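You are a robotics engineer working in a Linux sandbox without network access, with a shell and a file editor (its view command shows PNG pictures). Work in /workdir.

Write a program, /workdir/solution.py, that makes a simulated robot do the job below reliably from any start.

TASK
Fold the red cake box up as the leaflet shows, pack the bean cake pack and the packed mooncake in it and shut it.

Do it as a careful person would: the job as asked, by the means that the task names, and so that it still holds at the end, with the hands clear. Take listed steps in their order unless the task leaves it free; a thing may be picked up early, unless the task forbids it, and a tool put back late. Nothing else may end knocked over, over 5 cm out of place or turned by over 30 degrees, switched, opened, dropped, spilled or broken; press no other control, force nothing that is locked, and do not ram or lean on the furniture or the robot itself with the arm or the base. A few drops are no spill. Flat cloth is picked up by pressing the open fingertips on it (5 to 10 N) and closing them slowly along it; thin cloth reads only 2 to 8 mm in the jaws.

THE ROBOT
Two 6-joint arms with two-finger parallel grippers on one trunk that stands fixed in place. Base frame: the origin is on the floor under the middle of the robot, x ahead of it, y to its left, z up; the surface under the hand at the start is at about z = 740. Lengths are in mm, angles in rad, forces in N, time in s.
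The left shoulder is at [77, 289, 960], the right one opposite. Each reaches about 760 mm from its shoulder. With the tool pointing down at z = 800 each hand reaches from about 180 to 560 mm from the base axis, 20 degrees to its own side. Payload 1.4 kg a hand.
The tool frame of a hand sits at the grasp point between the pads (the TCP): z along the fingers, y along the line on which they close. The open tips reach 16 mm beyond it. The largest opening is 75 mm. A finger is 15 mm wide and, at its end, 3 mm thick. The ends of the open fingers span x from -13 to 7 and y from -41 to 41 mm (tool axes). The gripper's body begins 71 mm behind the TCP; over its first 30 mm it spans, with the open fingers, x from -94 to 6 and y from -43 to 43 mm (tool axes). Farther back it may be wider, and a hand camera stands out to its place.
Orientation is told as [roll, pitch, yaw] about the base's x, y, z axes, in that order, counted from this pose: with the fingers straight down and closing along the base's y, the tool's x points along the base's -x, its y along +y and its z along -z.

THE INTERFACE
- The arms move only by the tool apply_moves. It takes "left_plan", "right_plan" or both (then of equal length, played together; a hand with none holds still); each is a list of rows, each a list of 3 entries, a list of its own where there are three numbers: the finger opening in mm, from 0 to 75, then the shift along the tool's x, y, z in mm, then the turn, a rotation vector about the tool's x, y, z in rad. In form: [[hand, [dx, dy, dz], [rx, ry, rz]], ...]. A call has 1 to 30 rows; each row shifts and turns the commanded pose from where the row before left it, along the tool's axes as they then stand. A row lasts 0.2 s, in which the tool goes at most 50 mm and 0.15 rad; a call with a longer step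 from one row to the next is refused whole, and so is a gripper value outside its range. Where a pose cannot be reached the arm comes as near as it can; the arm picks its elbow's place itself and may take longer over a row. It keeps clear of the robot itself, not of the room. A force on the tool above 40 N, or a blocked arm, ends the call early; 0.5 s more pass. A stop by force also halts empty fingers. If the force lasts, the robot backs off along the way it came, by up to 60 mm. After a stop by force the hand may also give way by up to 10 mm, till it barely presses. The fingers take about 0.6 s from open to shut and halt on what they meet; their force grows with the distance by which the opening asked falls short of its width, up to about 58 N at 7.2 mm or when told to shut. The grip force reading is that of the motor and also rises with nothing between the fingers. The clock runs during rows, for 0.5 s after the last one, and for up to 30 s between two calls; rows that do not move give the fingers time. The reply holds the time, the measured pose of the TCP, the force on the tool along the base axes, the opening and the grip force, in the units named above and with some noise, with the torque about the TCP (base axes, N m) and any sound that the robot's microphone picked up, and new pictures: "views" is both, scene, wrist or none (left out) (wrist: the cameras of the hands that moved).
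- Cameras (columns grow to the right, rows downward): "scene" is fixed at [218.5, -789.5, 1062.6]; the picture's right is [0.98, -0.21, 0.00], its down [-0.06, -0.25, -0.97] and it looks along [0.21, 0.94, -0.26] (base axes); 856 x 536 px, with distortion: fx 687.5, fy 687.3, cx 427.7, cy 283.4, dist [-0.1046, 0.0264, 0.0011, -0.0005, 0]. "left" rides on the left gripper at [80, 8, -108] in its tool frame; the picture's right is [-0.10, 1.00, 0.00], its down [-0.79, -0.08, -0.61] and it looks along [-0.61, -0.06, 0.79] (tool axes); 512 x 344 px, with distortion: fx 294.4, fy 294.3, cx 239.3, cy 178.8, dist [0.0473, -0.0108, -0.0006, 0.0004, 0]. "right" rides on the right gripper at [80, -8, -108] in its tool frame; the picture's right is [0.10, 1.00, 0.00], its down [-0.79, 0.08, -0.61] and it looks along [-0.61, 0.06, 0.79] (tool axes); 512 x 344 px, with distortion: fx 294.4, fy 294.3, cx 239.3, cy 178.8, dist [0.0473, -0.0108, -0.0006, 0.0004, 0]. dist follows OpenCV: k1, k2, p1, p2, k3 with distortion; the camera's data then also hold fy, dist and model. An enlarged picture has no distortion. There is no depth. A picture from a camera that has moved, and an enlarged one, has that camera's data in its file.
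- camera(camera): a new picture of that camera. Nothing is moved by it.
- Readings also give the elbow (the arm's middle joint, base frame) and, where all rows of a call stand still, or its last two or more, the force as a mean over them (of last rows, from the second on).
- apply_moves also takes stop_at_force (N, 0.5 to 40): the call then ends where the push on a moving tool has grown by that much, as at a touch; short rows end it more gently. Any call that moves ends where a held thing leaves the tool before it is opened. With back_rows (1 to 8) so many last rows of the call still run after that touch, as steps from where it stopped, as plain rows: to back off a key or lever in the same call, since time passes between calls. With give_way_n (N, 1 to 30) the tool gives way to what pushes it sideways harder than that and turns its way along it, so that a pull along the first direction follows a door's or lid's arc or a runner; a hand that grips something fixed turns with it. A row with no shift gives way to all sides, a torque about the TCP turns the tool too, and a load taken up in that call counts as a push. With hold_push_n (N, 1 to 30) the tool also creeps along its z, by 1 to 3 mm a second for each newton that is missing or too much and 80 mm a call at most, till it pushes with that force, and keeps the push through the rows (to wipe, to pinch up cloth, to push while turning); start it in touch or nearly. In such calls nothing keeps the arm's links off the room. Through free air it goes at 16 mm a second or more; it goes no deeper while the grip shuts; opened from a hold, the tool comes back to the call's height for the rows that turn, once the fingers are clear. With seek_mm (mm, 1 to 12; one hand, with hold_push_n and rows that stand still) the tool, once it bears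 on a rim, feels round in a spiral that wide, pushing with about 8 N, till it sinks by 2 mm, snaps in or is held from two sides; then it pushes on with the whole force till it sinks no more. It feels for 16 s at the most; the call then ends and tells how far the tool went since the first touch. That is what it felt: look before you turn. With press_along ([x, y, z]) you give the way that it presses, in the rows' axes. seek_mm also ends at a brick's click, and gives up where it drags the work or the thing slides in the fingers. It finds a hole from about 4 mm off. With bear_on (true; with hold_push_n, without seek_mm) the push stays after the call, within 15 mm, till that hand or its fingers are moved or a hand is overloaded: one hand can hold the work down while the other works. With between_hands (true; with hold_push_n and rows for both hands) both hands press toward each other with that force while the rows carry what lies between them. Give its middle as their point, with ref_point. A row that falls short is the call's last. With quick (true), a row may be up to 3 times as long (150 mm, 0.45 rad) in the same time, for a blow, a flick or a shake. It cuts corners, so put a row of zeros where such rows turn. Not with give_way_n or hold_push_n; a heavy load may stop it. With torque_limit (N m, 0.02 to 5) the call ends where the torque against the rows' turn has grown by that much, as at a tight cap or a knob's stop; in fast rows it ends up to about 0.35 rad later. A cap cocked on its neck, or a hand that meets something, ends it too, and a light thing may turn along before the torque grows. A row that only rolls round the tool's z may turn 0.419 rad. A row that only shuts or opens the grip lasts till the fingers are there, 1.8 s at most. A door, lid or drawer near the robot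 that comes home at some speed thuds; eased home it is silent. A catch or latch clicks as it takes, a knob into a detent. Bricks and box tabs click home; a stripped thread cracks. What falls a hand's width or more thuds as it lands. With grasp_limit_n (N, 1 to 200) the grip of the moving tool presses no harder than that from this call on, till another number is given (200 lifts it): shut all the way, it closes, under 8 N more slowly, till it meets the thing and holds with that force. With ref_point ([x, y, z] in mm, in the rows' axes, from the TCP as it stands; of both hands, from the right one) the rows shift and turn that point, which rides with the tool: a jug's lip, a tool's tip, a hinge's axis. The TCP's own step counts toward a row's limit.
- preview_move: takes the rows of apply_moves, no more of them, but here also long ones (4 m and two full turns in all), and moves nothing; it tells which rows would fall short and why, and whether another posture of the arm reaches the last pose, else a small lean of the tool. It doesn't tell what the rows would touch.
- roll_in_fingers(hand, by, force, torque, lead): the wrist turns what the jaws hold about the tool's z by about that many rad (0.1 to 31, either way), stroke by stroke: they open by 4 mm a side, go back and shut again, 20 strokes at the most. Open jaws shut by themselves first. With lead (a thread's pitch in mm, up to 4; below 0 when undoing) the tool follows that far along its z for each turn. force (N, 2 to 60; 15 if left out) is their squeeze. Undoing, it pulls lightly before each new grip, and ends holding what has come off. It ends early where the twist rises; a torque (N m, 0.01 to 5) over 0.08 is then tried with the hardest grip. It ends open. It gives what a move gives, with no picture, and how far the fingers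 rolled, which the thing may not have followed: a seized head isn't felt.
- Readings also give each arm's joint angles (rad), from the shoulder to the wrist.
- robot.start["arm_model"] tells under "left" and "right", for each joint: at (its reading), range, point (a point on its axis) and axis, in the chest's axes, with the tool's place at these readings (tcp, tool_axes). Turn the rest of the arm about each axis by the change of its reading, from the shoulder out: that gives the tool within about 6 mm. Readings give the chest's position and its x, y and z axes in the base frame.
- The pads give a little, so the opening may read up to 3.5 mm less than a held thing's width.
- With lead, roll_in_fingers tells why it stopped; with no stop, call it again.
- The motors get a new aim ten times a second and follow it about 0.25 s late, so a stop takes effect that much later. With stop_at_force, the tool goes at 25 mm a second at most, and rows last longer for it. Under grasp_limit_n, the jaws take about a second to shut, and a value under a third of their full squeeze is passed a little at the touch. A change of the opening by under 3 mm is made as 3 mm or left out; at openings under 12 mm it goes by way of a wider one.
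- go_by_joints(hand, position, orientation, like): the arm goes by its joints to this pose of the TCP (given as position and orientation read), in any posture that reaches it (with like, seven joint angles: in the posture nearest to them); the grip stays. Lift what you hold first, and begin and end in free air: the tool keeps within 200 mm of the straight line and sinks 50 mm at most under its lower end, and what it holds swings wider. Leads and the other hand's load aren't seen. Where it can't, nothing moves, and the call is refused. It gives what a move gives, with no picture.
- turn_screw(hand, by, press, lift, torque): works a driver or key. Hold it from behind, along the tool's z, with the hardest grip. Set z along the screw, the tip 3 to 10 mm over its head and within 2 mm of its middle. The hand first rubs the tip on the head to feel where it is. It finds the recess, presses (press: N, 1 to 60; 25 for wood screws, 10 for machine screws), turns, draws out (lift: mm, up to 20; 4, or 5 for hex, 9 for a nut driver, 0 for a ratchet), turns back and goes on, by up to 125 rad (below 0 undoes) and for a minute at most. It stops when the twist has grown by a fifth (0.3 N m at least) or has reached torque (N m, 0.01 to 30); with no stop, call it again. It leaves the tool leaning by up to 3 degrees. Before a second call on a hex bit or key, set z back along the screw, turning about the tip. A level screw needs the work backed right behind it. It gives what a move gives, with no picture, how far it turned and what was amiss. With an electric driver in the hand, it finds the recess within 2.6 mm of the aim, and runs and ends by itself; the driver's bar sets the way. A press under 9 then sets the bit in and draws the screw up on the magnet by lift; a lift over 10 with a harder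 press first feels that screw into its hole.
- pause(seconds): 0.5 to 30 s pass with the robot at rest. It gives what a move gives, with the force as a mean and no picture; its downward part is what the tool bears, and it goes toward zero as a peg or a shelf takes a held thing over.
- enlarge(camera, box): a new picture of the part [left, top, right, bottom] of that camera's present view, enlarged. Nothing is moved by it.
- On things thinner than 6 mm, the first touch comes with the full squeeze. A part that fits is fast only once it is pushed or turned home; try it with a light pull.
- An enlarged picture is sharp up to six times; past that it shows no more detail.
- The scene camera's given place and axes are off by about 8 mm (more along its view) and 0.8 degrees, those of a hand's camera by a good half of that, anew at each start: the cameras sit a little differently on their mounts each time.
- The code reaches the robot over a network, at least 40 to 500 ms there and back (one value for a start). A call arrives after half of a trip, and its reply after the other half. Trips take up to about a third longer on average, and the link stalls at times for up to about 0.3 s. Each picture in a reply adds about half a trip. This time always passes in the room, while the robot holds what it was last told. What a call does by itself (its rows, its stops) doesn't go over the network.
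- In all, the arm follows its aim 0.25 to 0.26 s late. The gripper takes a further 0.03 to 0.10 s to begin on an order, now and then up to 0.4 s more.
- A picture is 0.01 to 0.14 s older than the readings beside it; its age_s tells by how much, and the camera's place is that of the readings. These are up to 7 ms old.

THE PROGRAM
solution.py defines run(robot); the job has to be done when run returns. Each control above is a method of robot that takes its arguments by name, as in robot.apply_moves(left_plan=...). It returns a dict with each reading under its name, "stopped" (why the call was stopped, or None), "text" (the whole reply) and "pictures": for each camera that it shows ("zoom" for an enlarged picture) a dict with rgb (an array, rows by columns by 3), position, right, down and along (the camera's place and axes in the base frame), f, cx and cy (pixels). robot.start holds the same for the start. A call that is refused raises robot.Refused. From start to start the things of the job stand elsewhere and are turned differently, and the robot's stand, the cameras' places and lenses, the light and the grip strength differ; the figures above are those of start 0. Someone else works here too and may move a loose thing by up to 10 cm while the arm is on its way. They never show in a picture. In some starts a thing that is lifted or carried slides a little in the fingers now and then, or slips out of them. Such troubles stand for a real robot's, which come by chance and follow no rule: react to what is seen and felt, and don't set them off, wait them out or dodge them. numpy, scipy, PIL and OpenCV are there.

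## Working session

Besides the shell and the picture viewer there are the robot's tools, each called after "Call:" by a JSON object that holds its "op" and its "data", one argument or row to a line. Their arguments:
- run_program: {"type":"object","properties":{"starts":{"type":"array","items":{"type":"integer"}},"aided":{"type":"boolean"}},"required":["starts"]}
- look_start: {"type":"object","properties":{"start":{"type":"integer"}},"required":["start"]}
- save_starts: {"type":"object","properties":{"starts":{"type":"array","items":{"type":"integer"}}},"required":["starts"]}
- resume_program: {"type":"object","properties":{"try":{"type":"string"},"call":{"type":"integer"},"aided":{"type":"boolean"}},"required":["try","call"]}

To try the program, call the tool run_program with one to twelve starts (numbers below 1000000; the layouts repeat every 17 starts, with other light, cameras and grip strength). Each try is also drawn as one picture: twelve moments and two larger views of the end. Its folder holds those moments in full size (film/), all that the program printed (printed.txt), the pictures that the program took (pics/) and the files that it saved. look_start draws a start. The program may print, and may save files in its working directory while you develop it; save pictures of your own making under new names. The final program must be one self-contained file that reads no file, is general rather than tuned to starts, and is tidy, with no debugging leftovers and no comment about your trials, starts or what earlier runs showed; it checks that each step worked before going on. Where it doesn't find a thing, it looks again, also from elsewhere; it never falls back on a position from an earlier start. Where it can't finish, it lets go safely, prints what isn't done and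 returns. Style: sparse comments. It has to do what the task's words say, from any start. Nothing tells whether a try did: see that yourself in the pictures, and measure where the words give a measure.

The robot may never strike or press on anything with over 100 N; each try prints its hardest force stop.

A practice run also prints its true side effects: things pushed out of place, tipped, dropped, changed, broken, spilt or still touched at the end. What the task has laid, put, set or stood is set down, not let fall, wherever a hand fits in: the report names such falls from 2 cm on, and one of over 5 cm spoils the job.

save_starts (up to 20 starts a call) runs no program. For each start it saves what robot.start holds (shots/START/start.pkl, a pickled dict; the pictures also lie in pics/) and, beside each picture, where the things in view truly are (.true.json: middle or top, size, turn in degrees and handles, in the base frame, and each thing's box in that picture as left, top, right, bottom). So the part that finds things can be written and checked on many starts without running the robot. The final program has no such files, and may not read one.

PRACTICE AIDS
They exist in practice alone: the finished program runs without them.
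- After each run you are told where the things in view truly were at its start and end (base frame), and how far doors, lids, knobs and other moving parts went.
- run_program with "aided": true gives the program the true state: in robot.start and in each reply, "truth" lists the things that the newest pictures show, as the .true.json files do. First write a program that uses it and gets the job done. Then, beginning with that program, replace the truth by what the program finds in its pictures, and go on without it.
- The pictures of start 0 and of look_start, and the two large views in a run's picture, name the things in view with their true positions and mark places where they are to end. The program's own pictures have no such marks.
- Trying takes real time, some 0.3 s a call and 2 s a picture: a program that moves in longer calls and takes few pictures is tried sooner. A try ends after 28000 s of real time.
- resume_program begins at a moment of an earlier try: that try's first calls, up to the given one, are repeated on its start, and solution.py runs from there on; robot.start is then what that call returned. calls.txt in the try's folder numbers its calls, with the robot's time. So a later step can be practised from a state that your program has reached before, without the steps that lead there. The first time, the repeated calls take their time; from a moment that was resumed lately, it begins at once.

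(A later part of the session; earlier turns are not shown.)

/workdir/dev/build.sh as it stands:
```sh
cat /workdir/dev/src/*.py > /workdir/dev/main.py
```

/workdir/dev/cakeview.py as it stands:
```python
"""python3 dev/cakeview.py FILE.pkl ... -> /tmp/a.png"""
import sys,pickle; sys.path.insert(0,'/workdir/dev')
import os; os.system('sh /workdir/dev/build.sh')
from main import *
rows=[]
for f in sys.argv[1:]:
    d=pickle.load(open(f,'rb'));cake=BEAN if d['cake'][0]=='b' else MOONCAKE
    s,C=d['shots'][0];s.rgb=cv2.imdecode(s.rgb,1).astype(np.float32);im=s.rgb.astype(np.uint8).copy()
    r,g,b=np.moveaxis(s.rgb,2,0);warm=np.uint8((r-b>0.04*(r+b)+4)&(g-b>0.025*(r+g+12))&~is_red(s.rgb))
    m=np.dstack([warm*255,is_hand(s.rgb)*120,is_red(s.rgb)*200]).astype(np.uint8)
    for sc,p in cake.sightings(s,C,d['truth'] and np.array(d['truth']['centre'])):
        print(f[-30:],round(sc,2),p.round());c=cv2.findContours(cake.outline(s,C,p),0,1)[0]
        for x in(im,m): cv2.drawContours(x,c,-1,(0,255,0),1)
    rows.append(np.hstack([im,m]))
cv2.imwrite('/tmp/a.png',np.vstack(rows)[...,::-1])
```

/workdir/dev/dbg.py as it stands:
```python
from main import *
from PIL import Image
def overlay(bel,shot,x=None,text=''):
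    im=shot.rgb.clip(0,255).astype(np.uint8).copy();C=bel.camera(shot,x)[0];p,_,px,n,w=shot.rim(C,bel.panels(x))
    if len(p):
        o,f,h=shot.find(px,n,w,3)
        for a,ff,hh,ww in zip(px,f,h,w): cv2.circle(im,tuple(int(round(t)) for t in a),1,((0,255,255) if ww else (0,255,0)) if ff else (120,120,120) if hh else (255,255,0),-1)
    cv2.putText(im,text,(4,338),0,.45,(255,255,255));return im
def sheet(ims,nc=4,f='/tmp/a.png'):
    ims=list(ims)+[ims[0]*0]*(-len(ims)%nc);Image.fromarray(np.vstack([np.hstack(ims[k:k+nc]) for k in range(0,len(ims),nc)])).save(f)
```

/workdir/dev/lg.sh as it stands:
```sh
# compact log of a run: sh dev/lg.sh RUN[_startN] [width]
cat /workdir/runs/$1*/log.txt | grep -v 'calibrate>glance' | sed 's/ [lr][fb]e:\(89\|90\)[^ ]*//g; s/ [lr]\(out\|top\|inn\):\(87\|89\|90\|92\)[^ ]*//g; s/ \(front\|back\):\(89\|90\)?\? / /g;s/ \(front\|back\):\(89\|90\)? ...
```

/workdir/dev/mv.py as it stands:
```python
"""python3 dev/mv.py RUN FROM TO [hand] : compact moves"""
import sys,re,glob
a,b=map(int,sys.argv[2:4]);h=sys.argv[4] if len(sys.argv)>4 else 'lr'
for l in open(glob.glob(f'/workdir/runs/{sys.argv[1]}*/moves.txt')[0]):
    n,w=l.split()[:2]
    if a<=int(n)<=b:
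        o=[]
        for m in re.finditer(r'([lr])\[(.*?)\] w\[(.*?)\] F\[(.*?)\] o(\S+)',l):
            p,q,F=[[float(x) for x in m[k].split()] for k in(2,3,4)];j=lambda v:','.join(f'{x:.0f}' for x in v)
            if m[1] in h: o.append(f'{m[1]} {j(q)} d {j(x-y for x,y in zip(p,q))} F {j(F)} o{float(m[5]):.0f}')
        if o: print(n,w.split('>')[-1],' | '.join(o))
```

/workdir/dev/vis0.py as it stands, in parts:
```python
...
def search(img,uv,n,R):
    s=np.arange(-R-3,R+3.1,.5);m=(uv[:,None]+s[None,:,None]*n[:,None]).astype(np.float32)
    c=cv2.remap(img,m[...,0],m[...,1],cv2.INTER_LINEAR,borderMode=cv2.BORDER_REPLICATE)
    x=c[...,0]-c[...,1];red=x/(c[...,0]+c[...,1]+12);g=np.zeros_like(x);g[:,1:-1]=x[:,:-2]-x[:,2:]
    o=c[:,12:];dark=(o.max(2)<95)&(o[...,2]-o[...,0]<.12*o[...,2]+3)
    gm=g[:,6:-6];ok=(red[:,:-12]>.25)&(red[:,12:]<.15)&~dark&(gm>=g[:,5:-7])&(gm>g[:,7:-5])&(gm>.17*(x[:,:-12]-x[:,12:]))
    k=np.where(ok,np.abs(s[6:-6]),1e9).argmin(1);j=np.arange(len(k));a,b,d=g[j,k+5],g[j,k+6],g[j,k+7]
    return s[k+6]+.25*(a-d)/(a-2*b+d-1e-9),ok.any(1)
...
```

```bash
cd /workdir; for s in 37 40 41 43 44 46; do echo == $s; grep "close_lid" runs/107_start$s/log.txt | sed 's/ bean\[.*//; s/ pack\[.*//; s/ \(front\|back\):[89][0-9]//g; s/ [lr]\(top\|inn\|out\|fe\|be\|win\):[^ ]*//g' | head -6 | cut -c1-120; n=$(grep -m1 " w close_lid" runs/107_start$s/log.txt | cut -d' ' -f1); python3 dev/mv.py 107_start$s $n $((n+3)) l; done; ls runs/107_start44/pics | tail -40 | grep scene.png | tr '\n' ' '; cat dev/sheet.py
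```

```text
== 37
405    w close_lid tuck:44 red [390, 73, 741]y-89t0
406    w close_lid tuck:124 lid:24 red [389, 72, 741]y-89t0
407 close_lid>glance r  275/397 [391  72   0] d[ 2  0 -1] lid:27(24) tuck:69~3(124) 3s
419    w close_lid tuck:72 lid:11 red [387, 206, 741]y-85t0
420    w close_lid tuck:131 lid:22 red [386, 206, 741]y-84t0
421 close_lid>glance r  194/240 [386 204   7] d[-0 -2  1] lid:24 tuck:125~5(131) 2s
405 close_lid l 75,20,232 d -2,3,0 F -1,2,-1 o75
406 close_lid l 16,20,143 d -7,2,8 F -2,1,-6 o31
== 40
430    w close_lid tuck:43 red [404, 67, 741]y-90t0
431    w close_lid tuck:125 lid:26 red [405, 68, 741]y-90t0
432 close_lid>glance r  265/359 [401  67  -0] d[-4 -1 -0] lid:29 tuck:126~3 2s
433    w close_lid lid:91 tuck:88 red [390, 69, 741]y-84t0
434    w close_lid lid:91 tuck:88 red [390, 69, 741]y-84t0
437 close_lid>look lr  624/836 [386  66   7] d[-4 -3  1] lid:85(91) tuck:95(88) 6s
430 close_lid l 75,20,232 d -2,3,-1 F 4,-3,1 o75
431 close_lid l 16,20,143 d -8,1,6 F -1,0,-4 o31
433 close_lid l -65,20,73 d 0,0,-5 F -1,-0,-8 o75
== 41
459    w close_lid tuck:44 red [392, 73, 741]y-89t0
460    w close_lid tuck:130 lid:21 red [391, 73, 741]y-89t0
461 close_lid>glance r  318/411 [394  65  -0] d[ 3 -8 -1] lid:23 tuck:127~5(130) 3s
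462    w close_lid lid:91 tuck:89 red [376, 72, 741]y-82t0
463    w close_lid lid:91 tuck:88 red [376, 72, 741]y-82t0
466 close_lid>look lr  676/837 [377  64   7] d[ 1 -8 -1] lid:86(91) tuck:88 5s
459 close_lid l 78,21,233 d -3,2,-2 F 5,-2,3 o75
460 close_lid l 16,20,143 d -1,2,9 F -1,2,-5 o31
462 close_lid l -65,20,73 d 3,0,-4 F 1,0,-9 o74
== 43
466    w close_lid tuck:43 red [397, 78, 741]y-88t0
467    w close_lid tuck:131 lid:25 red [397, 78, 741]y-88t0
468 close_lid>glance r  332/417 [400  78   1] d[ 3 -0 -1] lid:27(25) tuck:122~2(131) 3s
469    w close_lid lid:91 tuck:88 red [385, 78, 741]y-83t0
470    w close_lid lid:91 tuck:88 red [385, 78, 741]y-83t0
473 close_lid>look lr  644/785 [385  78   6] d[ 0 -0 -1] lid:86(91) tuck:88 5s
466 close_lid l 74,20,231 d -2,1,-1 F -2,1,-2 o74
467 close_lid l 16,20,144 d -3,1,5 F -3,2,-6 o29
469 close_lid l -65,20,73 d 7,1,-5 F 0,-0,-8 o75
== 44
569    w close_lid tuck:42 red [410, 67, 741]y-89t0
570    w close_lid tuck:90 lid:40 red [423, 66, 741]y-95t0
571 close_lid>glance r  314/426 [409  74  -3] d[-14   8   2] lid:44(40) tuck:88 2s
583    w close_lid tuck:49 lid:21 red [425, 97, 741]y-107t0
584    w close_lid tuck:77 lid:48 red [447, 89, 741]y-110t0
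585 close_lid>glance r NO 97/474 [408 102 -16] d[-39  13   4] lid:26~5(48) tuck:125~6(77) 2s
569 close_lid l 71,19,233 d 5,-2,-6 F 6,-2,3 o75
570 close_lid l 16,20,143 d -16,4,4 F -1,1,-5 o31
== 46
462    w close_lid tuck:44 red [406, 67, 741]y-89t0
463    w close_lid tuck:118 lid:27 red [408, 68, 741]y-89t0
464 close_lid>glance r  342/448 [397  72   1] d[-11   4   0] lid:29 tuck:121~3(118) 3s
465    w close_lid lid:91 tuck:88 red [396, 68, 741]y-84t0
466    w close_lid lid:91 tuck:88 red [396, 68, 741]y-84t0
469 close_lid>look lr  683/839 [384  71   7] d[-12   3   1] lid:86(91) tuck:88 5s
462 close_lid l 76,20,233 d 11,-4,-4 F -4,2,-2 o74
463 close_lid l 16,20,143 d -8,1,9 F -1,1,-6 o31
465 close_lid l -65,20,73 d 3,-1,-6 F -0,1,-8 o75
636_scene.png 637_scene.png 639_scene.png 640_scene.png 644_scene.png 645_scene.png 658_scene.png 659_scene.png import sys,glob,os
from PIL import Image,ImageDraw
run=sorted(glob.glob('/workdir/runs/*'))[-1] if sys.argv[1]=='last' else glob.glob(f'/workdir/runs/{sys.argv[1]}*')[0]
pat=sys.argv[2] if len(sys.argv)>2 else 's_*.png'
nc=int(sys.argv[3]) if len(sys.argv)>3 else 3
fs=sorted(glob.glob(f'{run}/{pat}'))
if len(sys.argv)>4: fs=eval('fs['+sys.argv[4]+']')
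if not fs: sys.exit('no pictures')
w=int(sys.argv[5]) if len(sys.argv)>5 else min(700,1500//nc);h=int(w*.63)
W=Image.new('RGB',(w*nc,h*((len(fs)+nc-1)//nc)))
for i,f in enumerate(fs):
    im=Image.open(f).convert('RGB').resize((w,h),Image.LANCZOS);ImageDraw.Draw(im).text((3,3),os.path.basename(f)[:-4],fill=(255,255,0));W.paste(im,((i%nc)*w,(i//nc)*h))
W.save('/tmp/a.png');print(run,len(fs))
```

```bash
cd /workdir; ls runs/107_start44/pics | grep png | tail -32 | tr '\n' ' '; ls runs/107_start46/pics | grep png | tail -12 | tr '\n' ' '; python3 - <<'E'
import glob,cv2,numpy as np
def sc(r,k): 
    f=sorted(glob.glob(f'/workdir/runs/107_start{r}/pics/*_scene.png'))[k];print(f);im=cv2.imread(f);return cv2.resize(im[60:400,330:770],None,fx=1.4,fy=1.4)
cv2.imwrite('/tmp/a.png',np.vstack([np.hstack([sc(44,-10),sc(44,-9)]),np.hstack([sc(46,-4),sc(46,-3)])]))
E
```

```text
592_left.png 593_right.png 599_left.png 600_right.png 606_left.png 607_right.png 612_left.png 613_right.png 620_left.png 621_right.png 622_scene.png 623_scene.png 624_right.png 634_left.png 635_right.png 636_scene.png 637_scene.png 638_right.png 639_scene.png 640_scene.png 642_left.png 643_right.png 644_scene.png 645_scene.png 646_right.png 656_left.png 657_right.png 658_scene.png 659_scene.png 660_right.png 670_left.png 671_right.png 501_right.png 506_left.png 507_right.png 515_left.png 516_right.png 517_scene.png 518_scene.png 519_right.png 520_scene.png 521_scene.png 523_left.png 524_right.png /workdir/runs/107_start44/pics/622_scene.png
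/workdir/runs/107_start44/pics/623_scene.png
/workdir/runs/107_start46/pics/517_scene.png
/workdir/runs/107_start46/pics/518_scene.png
```

View /tmp/a.png

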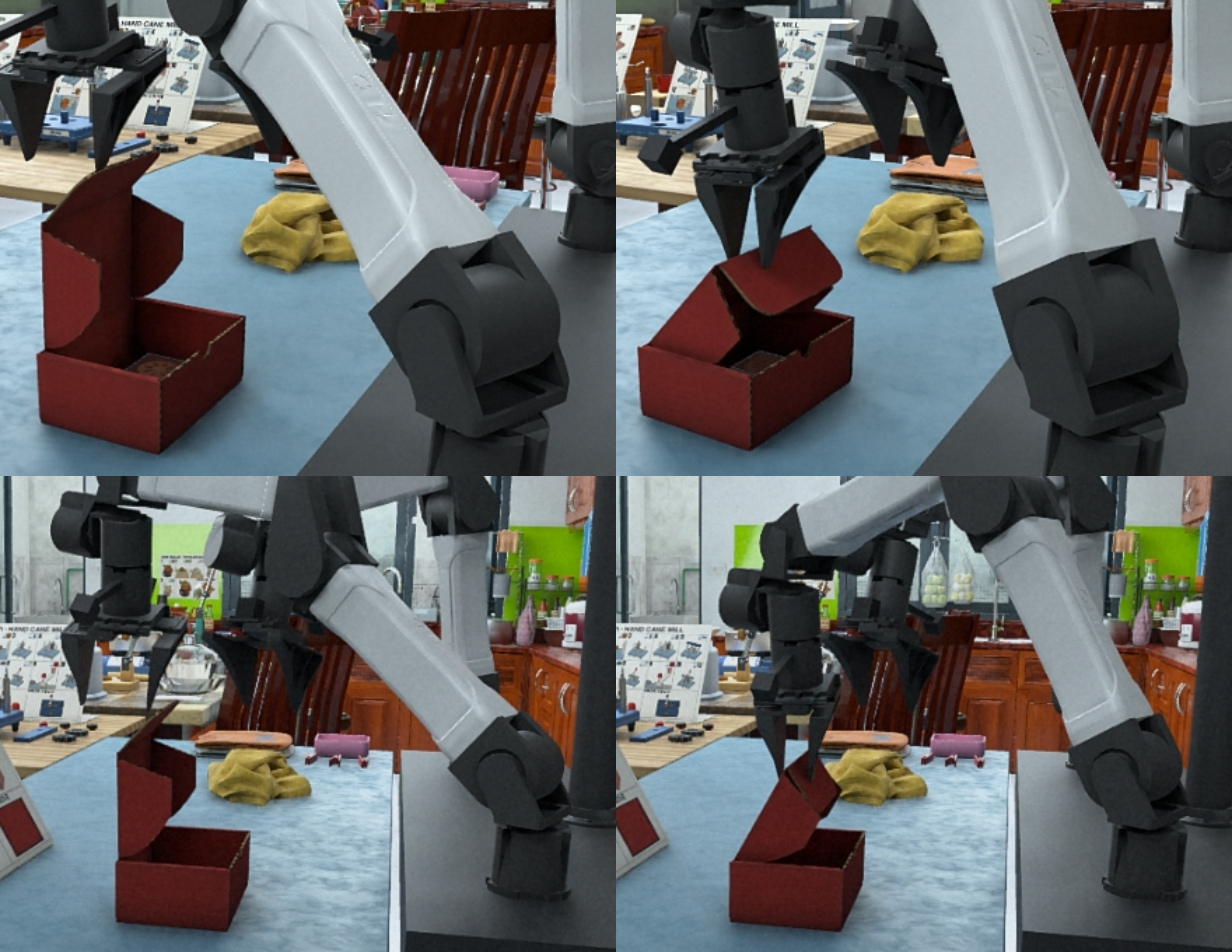

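```bash
cd /workdir; python3 - <<'E'
import re,numpy as np
np.set_printoptions(precision=0,suppress=True,linewidth=200)
for s in (37,40,44,46):
    print('==',s)
    L=[l for l in open(f'runs/107_start{s}/moves.txt') if l.split()[1].endswith('look')]
    for h in 'lr':
        o=[]
        for l in L[4::4]:
            m=re.search(h+r'\[([^\]]*)\] w\[(.*?)\] F',l)
            if m: o.append(l.split()[0]+':'+','.join(f'{float(a)-float(b):.0f}' for a,b in zip(m[1].split(),m[2].split())))
        print(h,*o)
E
grep -n "go_by_joints" runs/107_start46/calls.txt | tail -5; grep "held thing\|passed its\|out of reach" runs/107_start46/log.txt | grep '!!' | cut -c1-110; python3 dev/mv.py 107_start46 452 462 l; python3 dev/mv.py 107_start44 558 569 l
```

```text
== 37
l 92:0,0,1 141:1,0,1 228:0,2,1 254:0,0,-1 297:0,0,1 384:-2,0,0 402:1,2,1
r 92:-2,-1,-2 141:0,1,1 161:-1,0,0 186:0,-1,-2 228:-2,-3,0 297:-1,0,-1 362:1,0,1 402:0,0,0
== 40
l 130:1,0,2 269:1,0,2 312:-1,0,-2 403:0,0,1 415:0,-1,2
r 130:-2,0,0 176:-2,-1,-2 204:0,-2,-2 243:-1,1,2 377:1,-3,3
== 44
l 117:0,0,-2 194:0,0,2 224:0,-2,1 261:3,-2,-3 376:-1,1,0 402:0,-1,-2 438:1,2,0 497:0,0,2 539:0,1,1 566:-1,2,2 616:-1,1,-5
r 117:-1,-2,-3 194:-1,0,-1 224:0,-1,0 261:-1,1,-2 306:1,-2,-1 337:-2,-1,-4 376:0,-2,-1 497:1,0,0 539:0,2,0 566:-1,1,-3 616:1,-1,-1
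== 46
l 91:-1,1,0 124:-2,2,0 263:3,-1,3 307:-1,2,0 360:2,0,2 451:0,0,-3
r 91:-2,0,-2 124:-1,0,0 170:1,1,0 195:0,1,-2 222:1,2,0 360:-2,0,-1 426:-3,0,-2 451:-1,1,-1
3:3 4.7 s go_by_joints
244:244 641.7 s go_by_joints
250:250 653.0 s go_by_joints
353:353 899.4 s go_by_joints
360:360 911.2 s go_by_joints
231    !! lock_side None stopped in row 6 (right hand): the held thing left the tool; the commanded pose is no
349    !! pack_cakes>pack>carry_cake None stopped in row 6 (right hand): the held thing left the tool; the com
454 fold_tuck l 68,36,213 d 3,0,0 F -6,1,-2 o69
456 fold_tuck l 49,36,189 d -1,-1,1 F 2,-2,-6 o2
457 fold_tuck l 47,36,207 d 0,2,-4 F 0,0,-1 o2
458 fold_tuck l -40,169,281 d 1,1,-3 F 1,0,2 o30
459 look l -70,188,213 d 2,-1,2 F -1,0,-0 o74
462 close_lid l 76,20,233 d 11,-4,-4 F -4,2,-2 o74
558 look l -70,187,213 d 0,-1,2 F -0,0,0 o75
561 fold_tuck l 65,36,213 d 0,-1,0 F -3,1,-1 o70
563 fold_tuck l 49,36,189 d -2,-2,0 F 1,-2,-5 o2
564 fold_tuck l 47,36,207 d -3,1,-5 F 3,-2,-1 o2
565 fold_tuck l -40,169,281 d 0,1,-2 F 1,-0,1 o30
566 look l -70,187,213 d -1,2,2 F -1,0,-1 o75
569 close_lid l 71,19,233 d 5,-2,-6 F 6,-2,3 o75
```

```bash
cd /workdir; cat dev/replay.py; python3 dev/replay.py 107_start37 407 2>&1 | tail -8
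```

```text
"""python3 dev/replay.py RUN CALL... : refit saved looks; overlays to /tmp/a.png"""
import sys,os,glob,pickle,time;sys.path.insert(0,'/workdir/dev');os.system('sh /workdir/dev/build.sh')
import wrap
from dbg import *
def load(run,f):
    d=pickle.load(open(f,'rb'));b=pickle.load(open(os.path.dirname(f)+'/belief0.pkl','rb'));b.x,b.P,b.last_q=d['pre'][:3];b.fixed=d.get('fixed',set())
    for s in d['shots']: s.rgb=cv2.imdecode(s.rgb,1).astype(np.float32)
    return b,d
def files(run,calls):
    R=glob.glob(f'/workdir/runs/{int(run):03d}*')[0]
    return [sorted(glob.glob(f'{R}/see_{int(c):04d}*'))[0] for c in calls] if calls else sorted(glob.glob(f'{R}/see_*'))
if __name__=='__main__':
    ims=[]
    for f in files(sys.argv[1],sys.argv[2:]):
        b,d=load(sys.argv[1],f);t=time.time()
        if os.environ.get('OLD'): b.x=d['post'];ok=d['ok']
        else: ok=b.see(d['shots'],*d['a'],**d['k'])
        h,n,sc=np.sum(b.support(d['shots'],b.x),1);print(d['n'],d['where'],ok,f'{h:.0f}/{n:.0f} {sc:.0f}',wrap.report(b,d['truth']),f'{time.time()-t:.0f}s')
        ims+=[overlay(b,s,text=f"{d['n']} {HAND[s.s]}") for s in d['shots']]
    sheet(ims[:12],2 if len(ims)<5 else 3 if len(ims)==6 else 4)
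Traceback (most recent call last):
  File "/workdir/dev/replay.py", line 14, in <module>
    for f in files(sys.argv[1],sys.argv[2:]):
             ~~~~~^^^^^^^^^^^^^^^^^^^^^^^^^^
  File "/workdir/dev/replay.py", line 10, in files
    R=glob.glob(f'/workdir/runs/{int(run):03d}*')[0]
                                 ~~~^^^^^
ValueError: invalid literal for int() with base 10: '107_start37'
```

View /tmp/a.png

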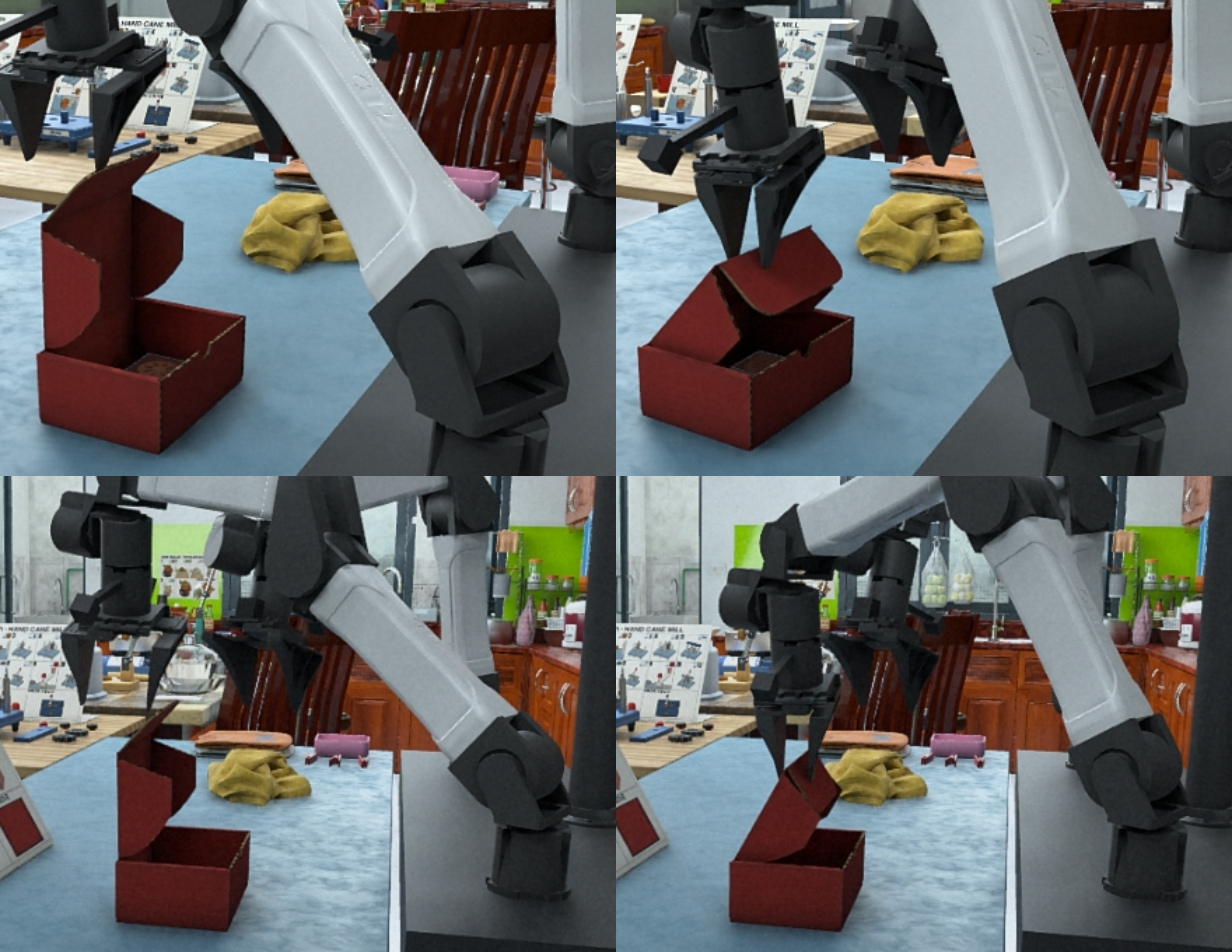

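```bash
cd /workdir; sed -i "s/{int(run):03d}\*/{run}*/" dev/replay.py; python3 dev/replay.py 107_start37 407 421 2>&1 | tail -8 | cut -c1-100
```

```text
407 close_lid>glance True 277/395 166 [391  72   0] d[ 2  0 -1] front:90 back:89 lid:27(24) tuck:69~
421 close_lid>glance True 197/248 126 [386 204   6] d[-0 -2  0] front:90 back:89 lid:24 tuck:124~4(1
```

View /tmp/a.png

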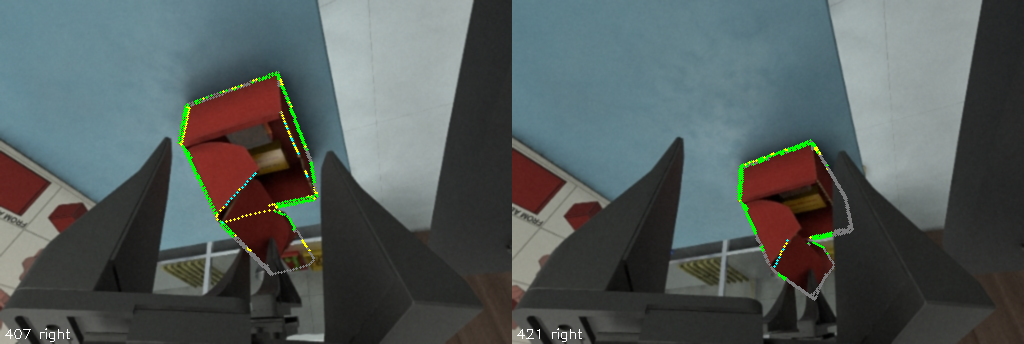

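```bash
cd /workdir; sh dev/lg.sh 107_start44 170 | awk '/calibrate|shove/{exit} {print}' | sed 's/ box\[[^]]*\]//' | head -40; n=$(grep -m1 "passed its limit" runs/107_start44/log.txt | cut -d' ' -f1); python3 dev/mv.py 107_start44 $((n-4)) $((n+2)) r; n=$(grep  "!!.*raise_back.*passed its limit" runs/107_start44/log.txt | cut -d' ' -f1); echo $n; python3 dev/mv.py 107_start44 $((n-7)) $((n+1)); sh dev/lg.sh 107_start44 150 | grep -E "raise_back|raise_front" 
```

```text
11 survey>find_blank lrlrlr  1002/1044 [368 186 -12] d[-23   6   2] 1s
11 prepare bean ['0.92', '0.92', '0.93', '0.41', '0.93', '0.52', '0.53', '0.40'] [ 464. -186.   91.] d[-12.  12.] 2 
11 prepare pack ['0.82', '0.83', '0.85', '0.85', '0.85', '0.83'] [ 313. -196.   41.] d[-11.  10.] 0 
13 locate bean ['0.94', '0.94'] [ 460. -190.  -89.] d[-16.   8.] 2 
17 take>astray bean [] NO [476.0, -198.0, 750.0] 
28 prepare lr  557/574 [373 184 -12] d[-18   4   2]
30 locate bean ['0.96', '0.96'] [ 465. -189.  -89.] d[-11.   9.] 2 
34 take>astray bean ['0.93', '0.93'] [ 465. -189.  -89.] d[-11.   9.] 2 
36 take>astray bean ['0.90', '0.90'] [ 465. -190.  -90.] d[-11.   8.] 1 
48 locate bean ['0.96', '0.96'] [ 402. -274.   -1.] d[-13.   9.] 0 
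51 locate pack ['0.85', '0.85'] [ 314. -197.   41.] d[-10.   9.] 0 
55 take>astray pack ['0.90', '0.90'] [ 313. -198.   42.] d[-11.   8.] 1 
57 take>astray pack ['0.90', '0.90'] [ 313. -198.   42.] d[-11.   8.] 1 
58    !! take None stopped in row 2 (right hand): the force on the tool passed its limit at 40 N (the readings are from after the stop); the commanded pose is now the mea
71 prepare lr  564/581 [372 184 -12] d[-19   4   2]
73 locate pack ['0.86', '0.86'] [ 312. -200.   43.] d[-12.   6.] 2 
77 take>astray pack ['0.90', '0.90'] [ 313. -199.   42.] d[-11.   7.] 1 
79 take>astray pack ['0.88', '0.88'] [ 313. -197.   42.] d[-11.   9.] 1 
84    !! carry_cake None stopped in row 12 (right hand): the held thing left the tool; the commanded pose is now the measured one []
97 prepare lr  566/580 [373 185 -12] d[-18   5   2]
99 locate pack ['0.68', '0.68'] NO [347.0, -308.0, 751.0] 
101 locate pack [] NO [347.0, -308.0, 751.0] 
103 locate pack [] NO [347.0, -308.0, 751.0] 
105 locate pack [] NO [347.0, -308.0, 751.0] 
107 locate pack [] NO [347.0, -308.0, 751.0] 
109 locate pack ['0.86', '0.86'] [ 338. -297.   25.] d[-9. 11.] 2 
113 prepare lr  557/572 [373 184 -12] d[-18   4   2]
54 take r 23,-381,38 d 1,-2,0 F 0,-1,0 o75
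56 take r 23,-381,12 d 0,-2,-1 F -0,0,-1 o75
58 take r 19,-386,4 d 0,1,1 F 1,-1,-5 o74
267
260 raise_front r 17,-56,100 d 1,-1,-3 F 2,1,1 o0
261 look l -70,187,213 d 3,-2,-3 F 2,2,1 o75 | r -70,-187,213 d -1,1,-2 F 0,1,2 o75
264 raise_back r -15,-125,30 d 1,2,0 F -1,-0,0 o0 | l 223,171,6 d -1,-4,1 F 3,1,-1 o0
265 press_on r -15,-125,5 d -3,1,-2 F 2,1,-6 o0
266 press_on r -15,-125,3 d -4,1,1 F 2,0,-11 o0
267 raise_back l 224,147,4 d 0,-1,-1 F -0,0,1 o0
263 raise_front lr  534/645 [376 138  -2] d[-14   4   2] tilt6 front:94(88) back:4(14) lid:-5? lfe:-39(-33) lbe:1(4) lwin:27? rfe:-42~2(-33) 3s
267    !! raise_back None stopped in row 3 (left hand): the force on the tool passed its limit at 40 N (the readings are from after the stop); the com
298 raise_back lr  434/482 [371 139  -1] d[-15   6   1] front:83? back:87? lfe:-34 lbe:-19 lwin:28 rfe:-35 rbe:-19? 11s
```

```bash
cd /workdir; for s in 37 40 41 43 44 46; do for n in $(grep '!! lock_side click' runs/107_start$s/log.txt | cut -d' ' -f1 | uniq); do echo "$s $n $(grep -E "^$n .*click" runs/107_start$s/log.txt | cut -c18-32)" $(python3 dev/mv.py 107_start$s $((n+2)) $((n+9)) | cut -d' ' -f3- | awk '{split($6,f,","); if(f[3]<-14 || (f[3]<-2&&$7=="o0")) print}' | tr '\n' ';'); done; done
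```

```text
37 212 de click, click r -10,-80,74 d -1,-2,-2 F 2,4,-4 o0;r -10,-80,74 d -4,-2,-5 F 1,1,-21 o0;
37 277 de click, click l -10,83,74 d -3,2,-1 F 2,-0,-4 o0;l -10,83,74 d -6,1,-4 F 0,0,-24 o0;
40 234 de click, click r -10,-80,74 d -1,-1,-1 F -0,-1,-4 o0;r -10,-80,74 d -4,-2,-4 F 1,0,-23 o0;
40 295 de click, click l -10,83,74 d -1,-1,-1 F -0,0,-4 o0;
41 273 de click, click r -10,-81,74 d -2,-1,0 F -1,-2,-6 o0;r -10,-81,74 d -4,-2,-3 F 1,-0,-24 o0;
41 334 de click, click l -22,85,10 d -2,0,-3 F -0,0,-15 o9;l -10,82,74 d 0,-1,0 F 0,1,-6 o0;
43 281 de click, click r -10,-79,74 d 2,-1,0 F -2,-3,-3 o0;r -10,-79,74 d -3,-1,-4 F -1,-1,-24 o0;
43 346 de click, click l -10,82,74 d -1,0,-1 F 0,-1,-5 o0;l -10,82,74 d -2,2,-3 F -0,0,-24 o0;
44 360 de click, click r -10,-81,74 d 1,-1,0 F -1,-0,-4 o0;r -10,-81,74 d -3,-2,-3 F -0,1,-24 o0;
44 429 de click, click l -10,83,74 d -2,0,-2 F -0,1,-4 o0;l -10,83,74 d -5,0,-5 F -2,-0,-23 o0;
46 235 de click, click r -10,-80,74 d 0,-3,-3 F 1,1,-4 o0;r -10,-80,74 d -3,-5,-7 F -1,-0,-22 o0;
46 299 de click, click l -10,83,74 d -1,0,-2 F 0,-1,-4 o0;l -10,83,74 d -5,-2,-5 F -2,1,-22 o0;
```

```bash
cd /workdir; grep -H "NO" runs/107_start*/log.txt | grep -v "locate pack \[\]" | cut -c10-120; python3 dev/cakeview.py runs/107_start44/cake_0017_b.pkl $(for s in 46; do n=$(grep -m1 "astray bean \[\] NO" runs/107_start$s/log.txt | cut -d' ' -f1); printf "runs/107_start$s/cake_%04d_b.pkl" $n; done)
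```

```text
start44/log.txt:17 set_aside>take>astray bean [] NO [476.0, -198.0, 750.0] 
start44/log.txt:99 set_aside>handy>locate pack ['0.68', '0.68'] NO [347.0, -308.0, 751.0] 
start44/log.txt:459 pack>take>astray bean [] NO [415.0, -283.0, 750.0] 
start44/log.txt:478 pack>take>astray bean [] NO [415.0, -283.0, 750.0] 
start44/log.txt:585 close_lid>glance r NO 97/474 [408 102 -16] d[-39  13   4] front:90 back:89 lid:26~5(48) tuc
start46/log.txt:325 pack>take>astray bean [] NO [509.0, -232.0, 750.0] 
```

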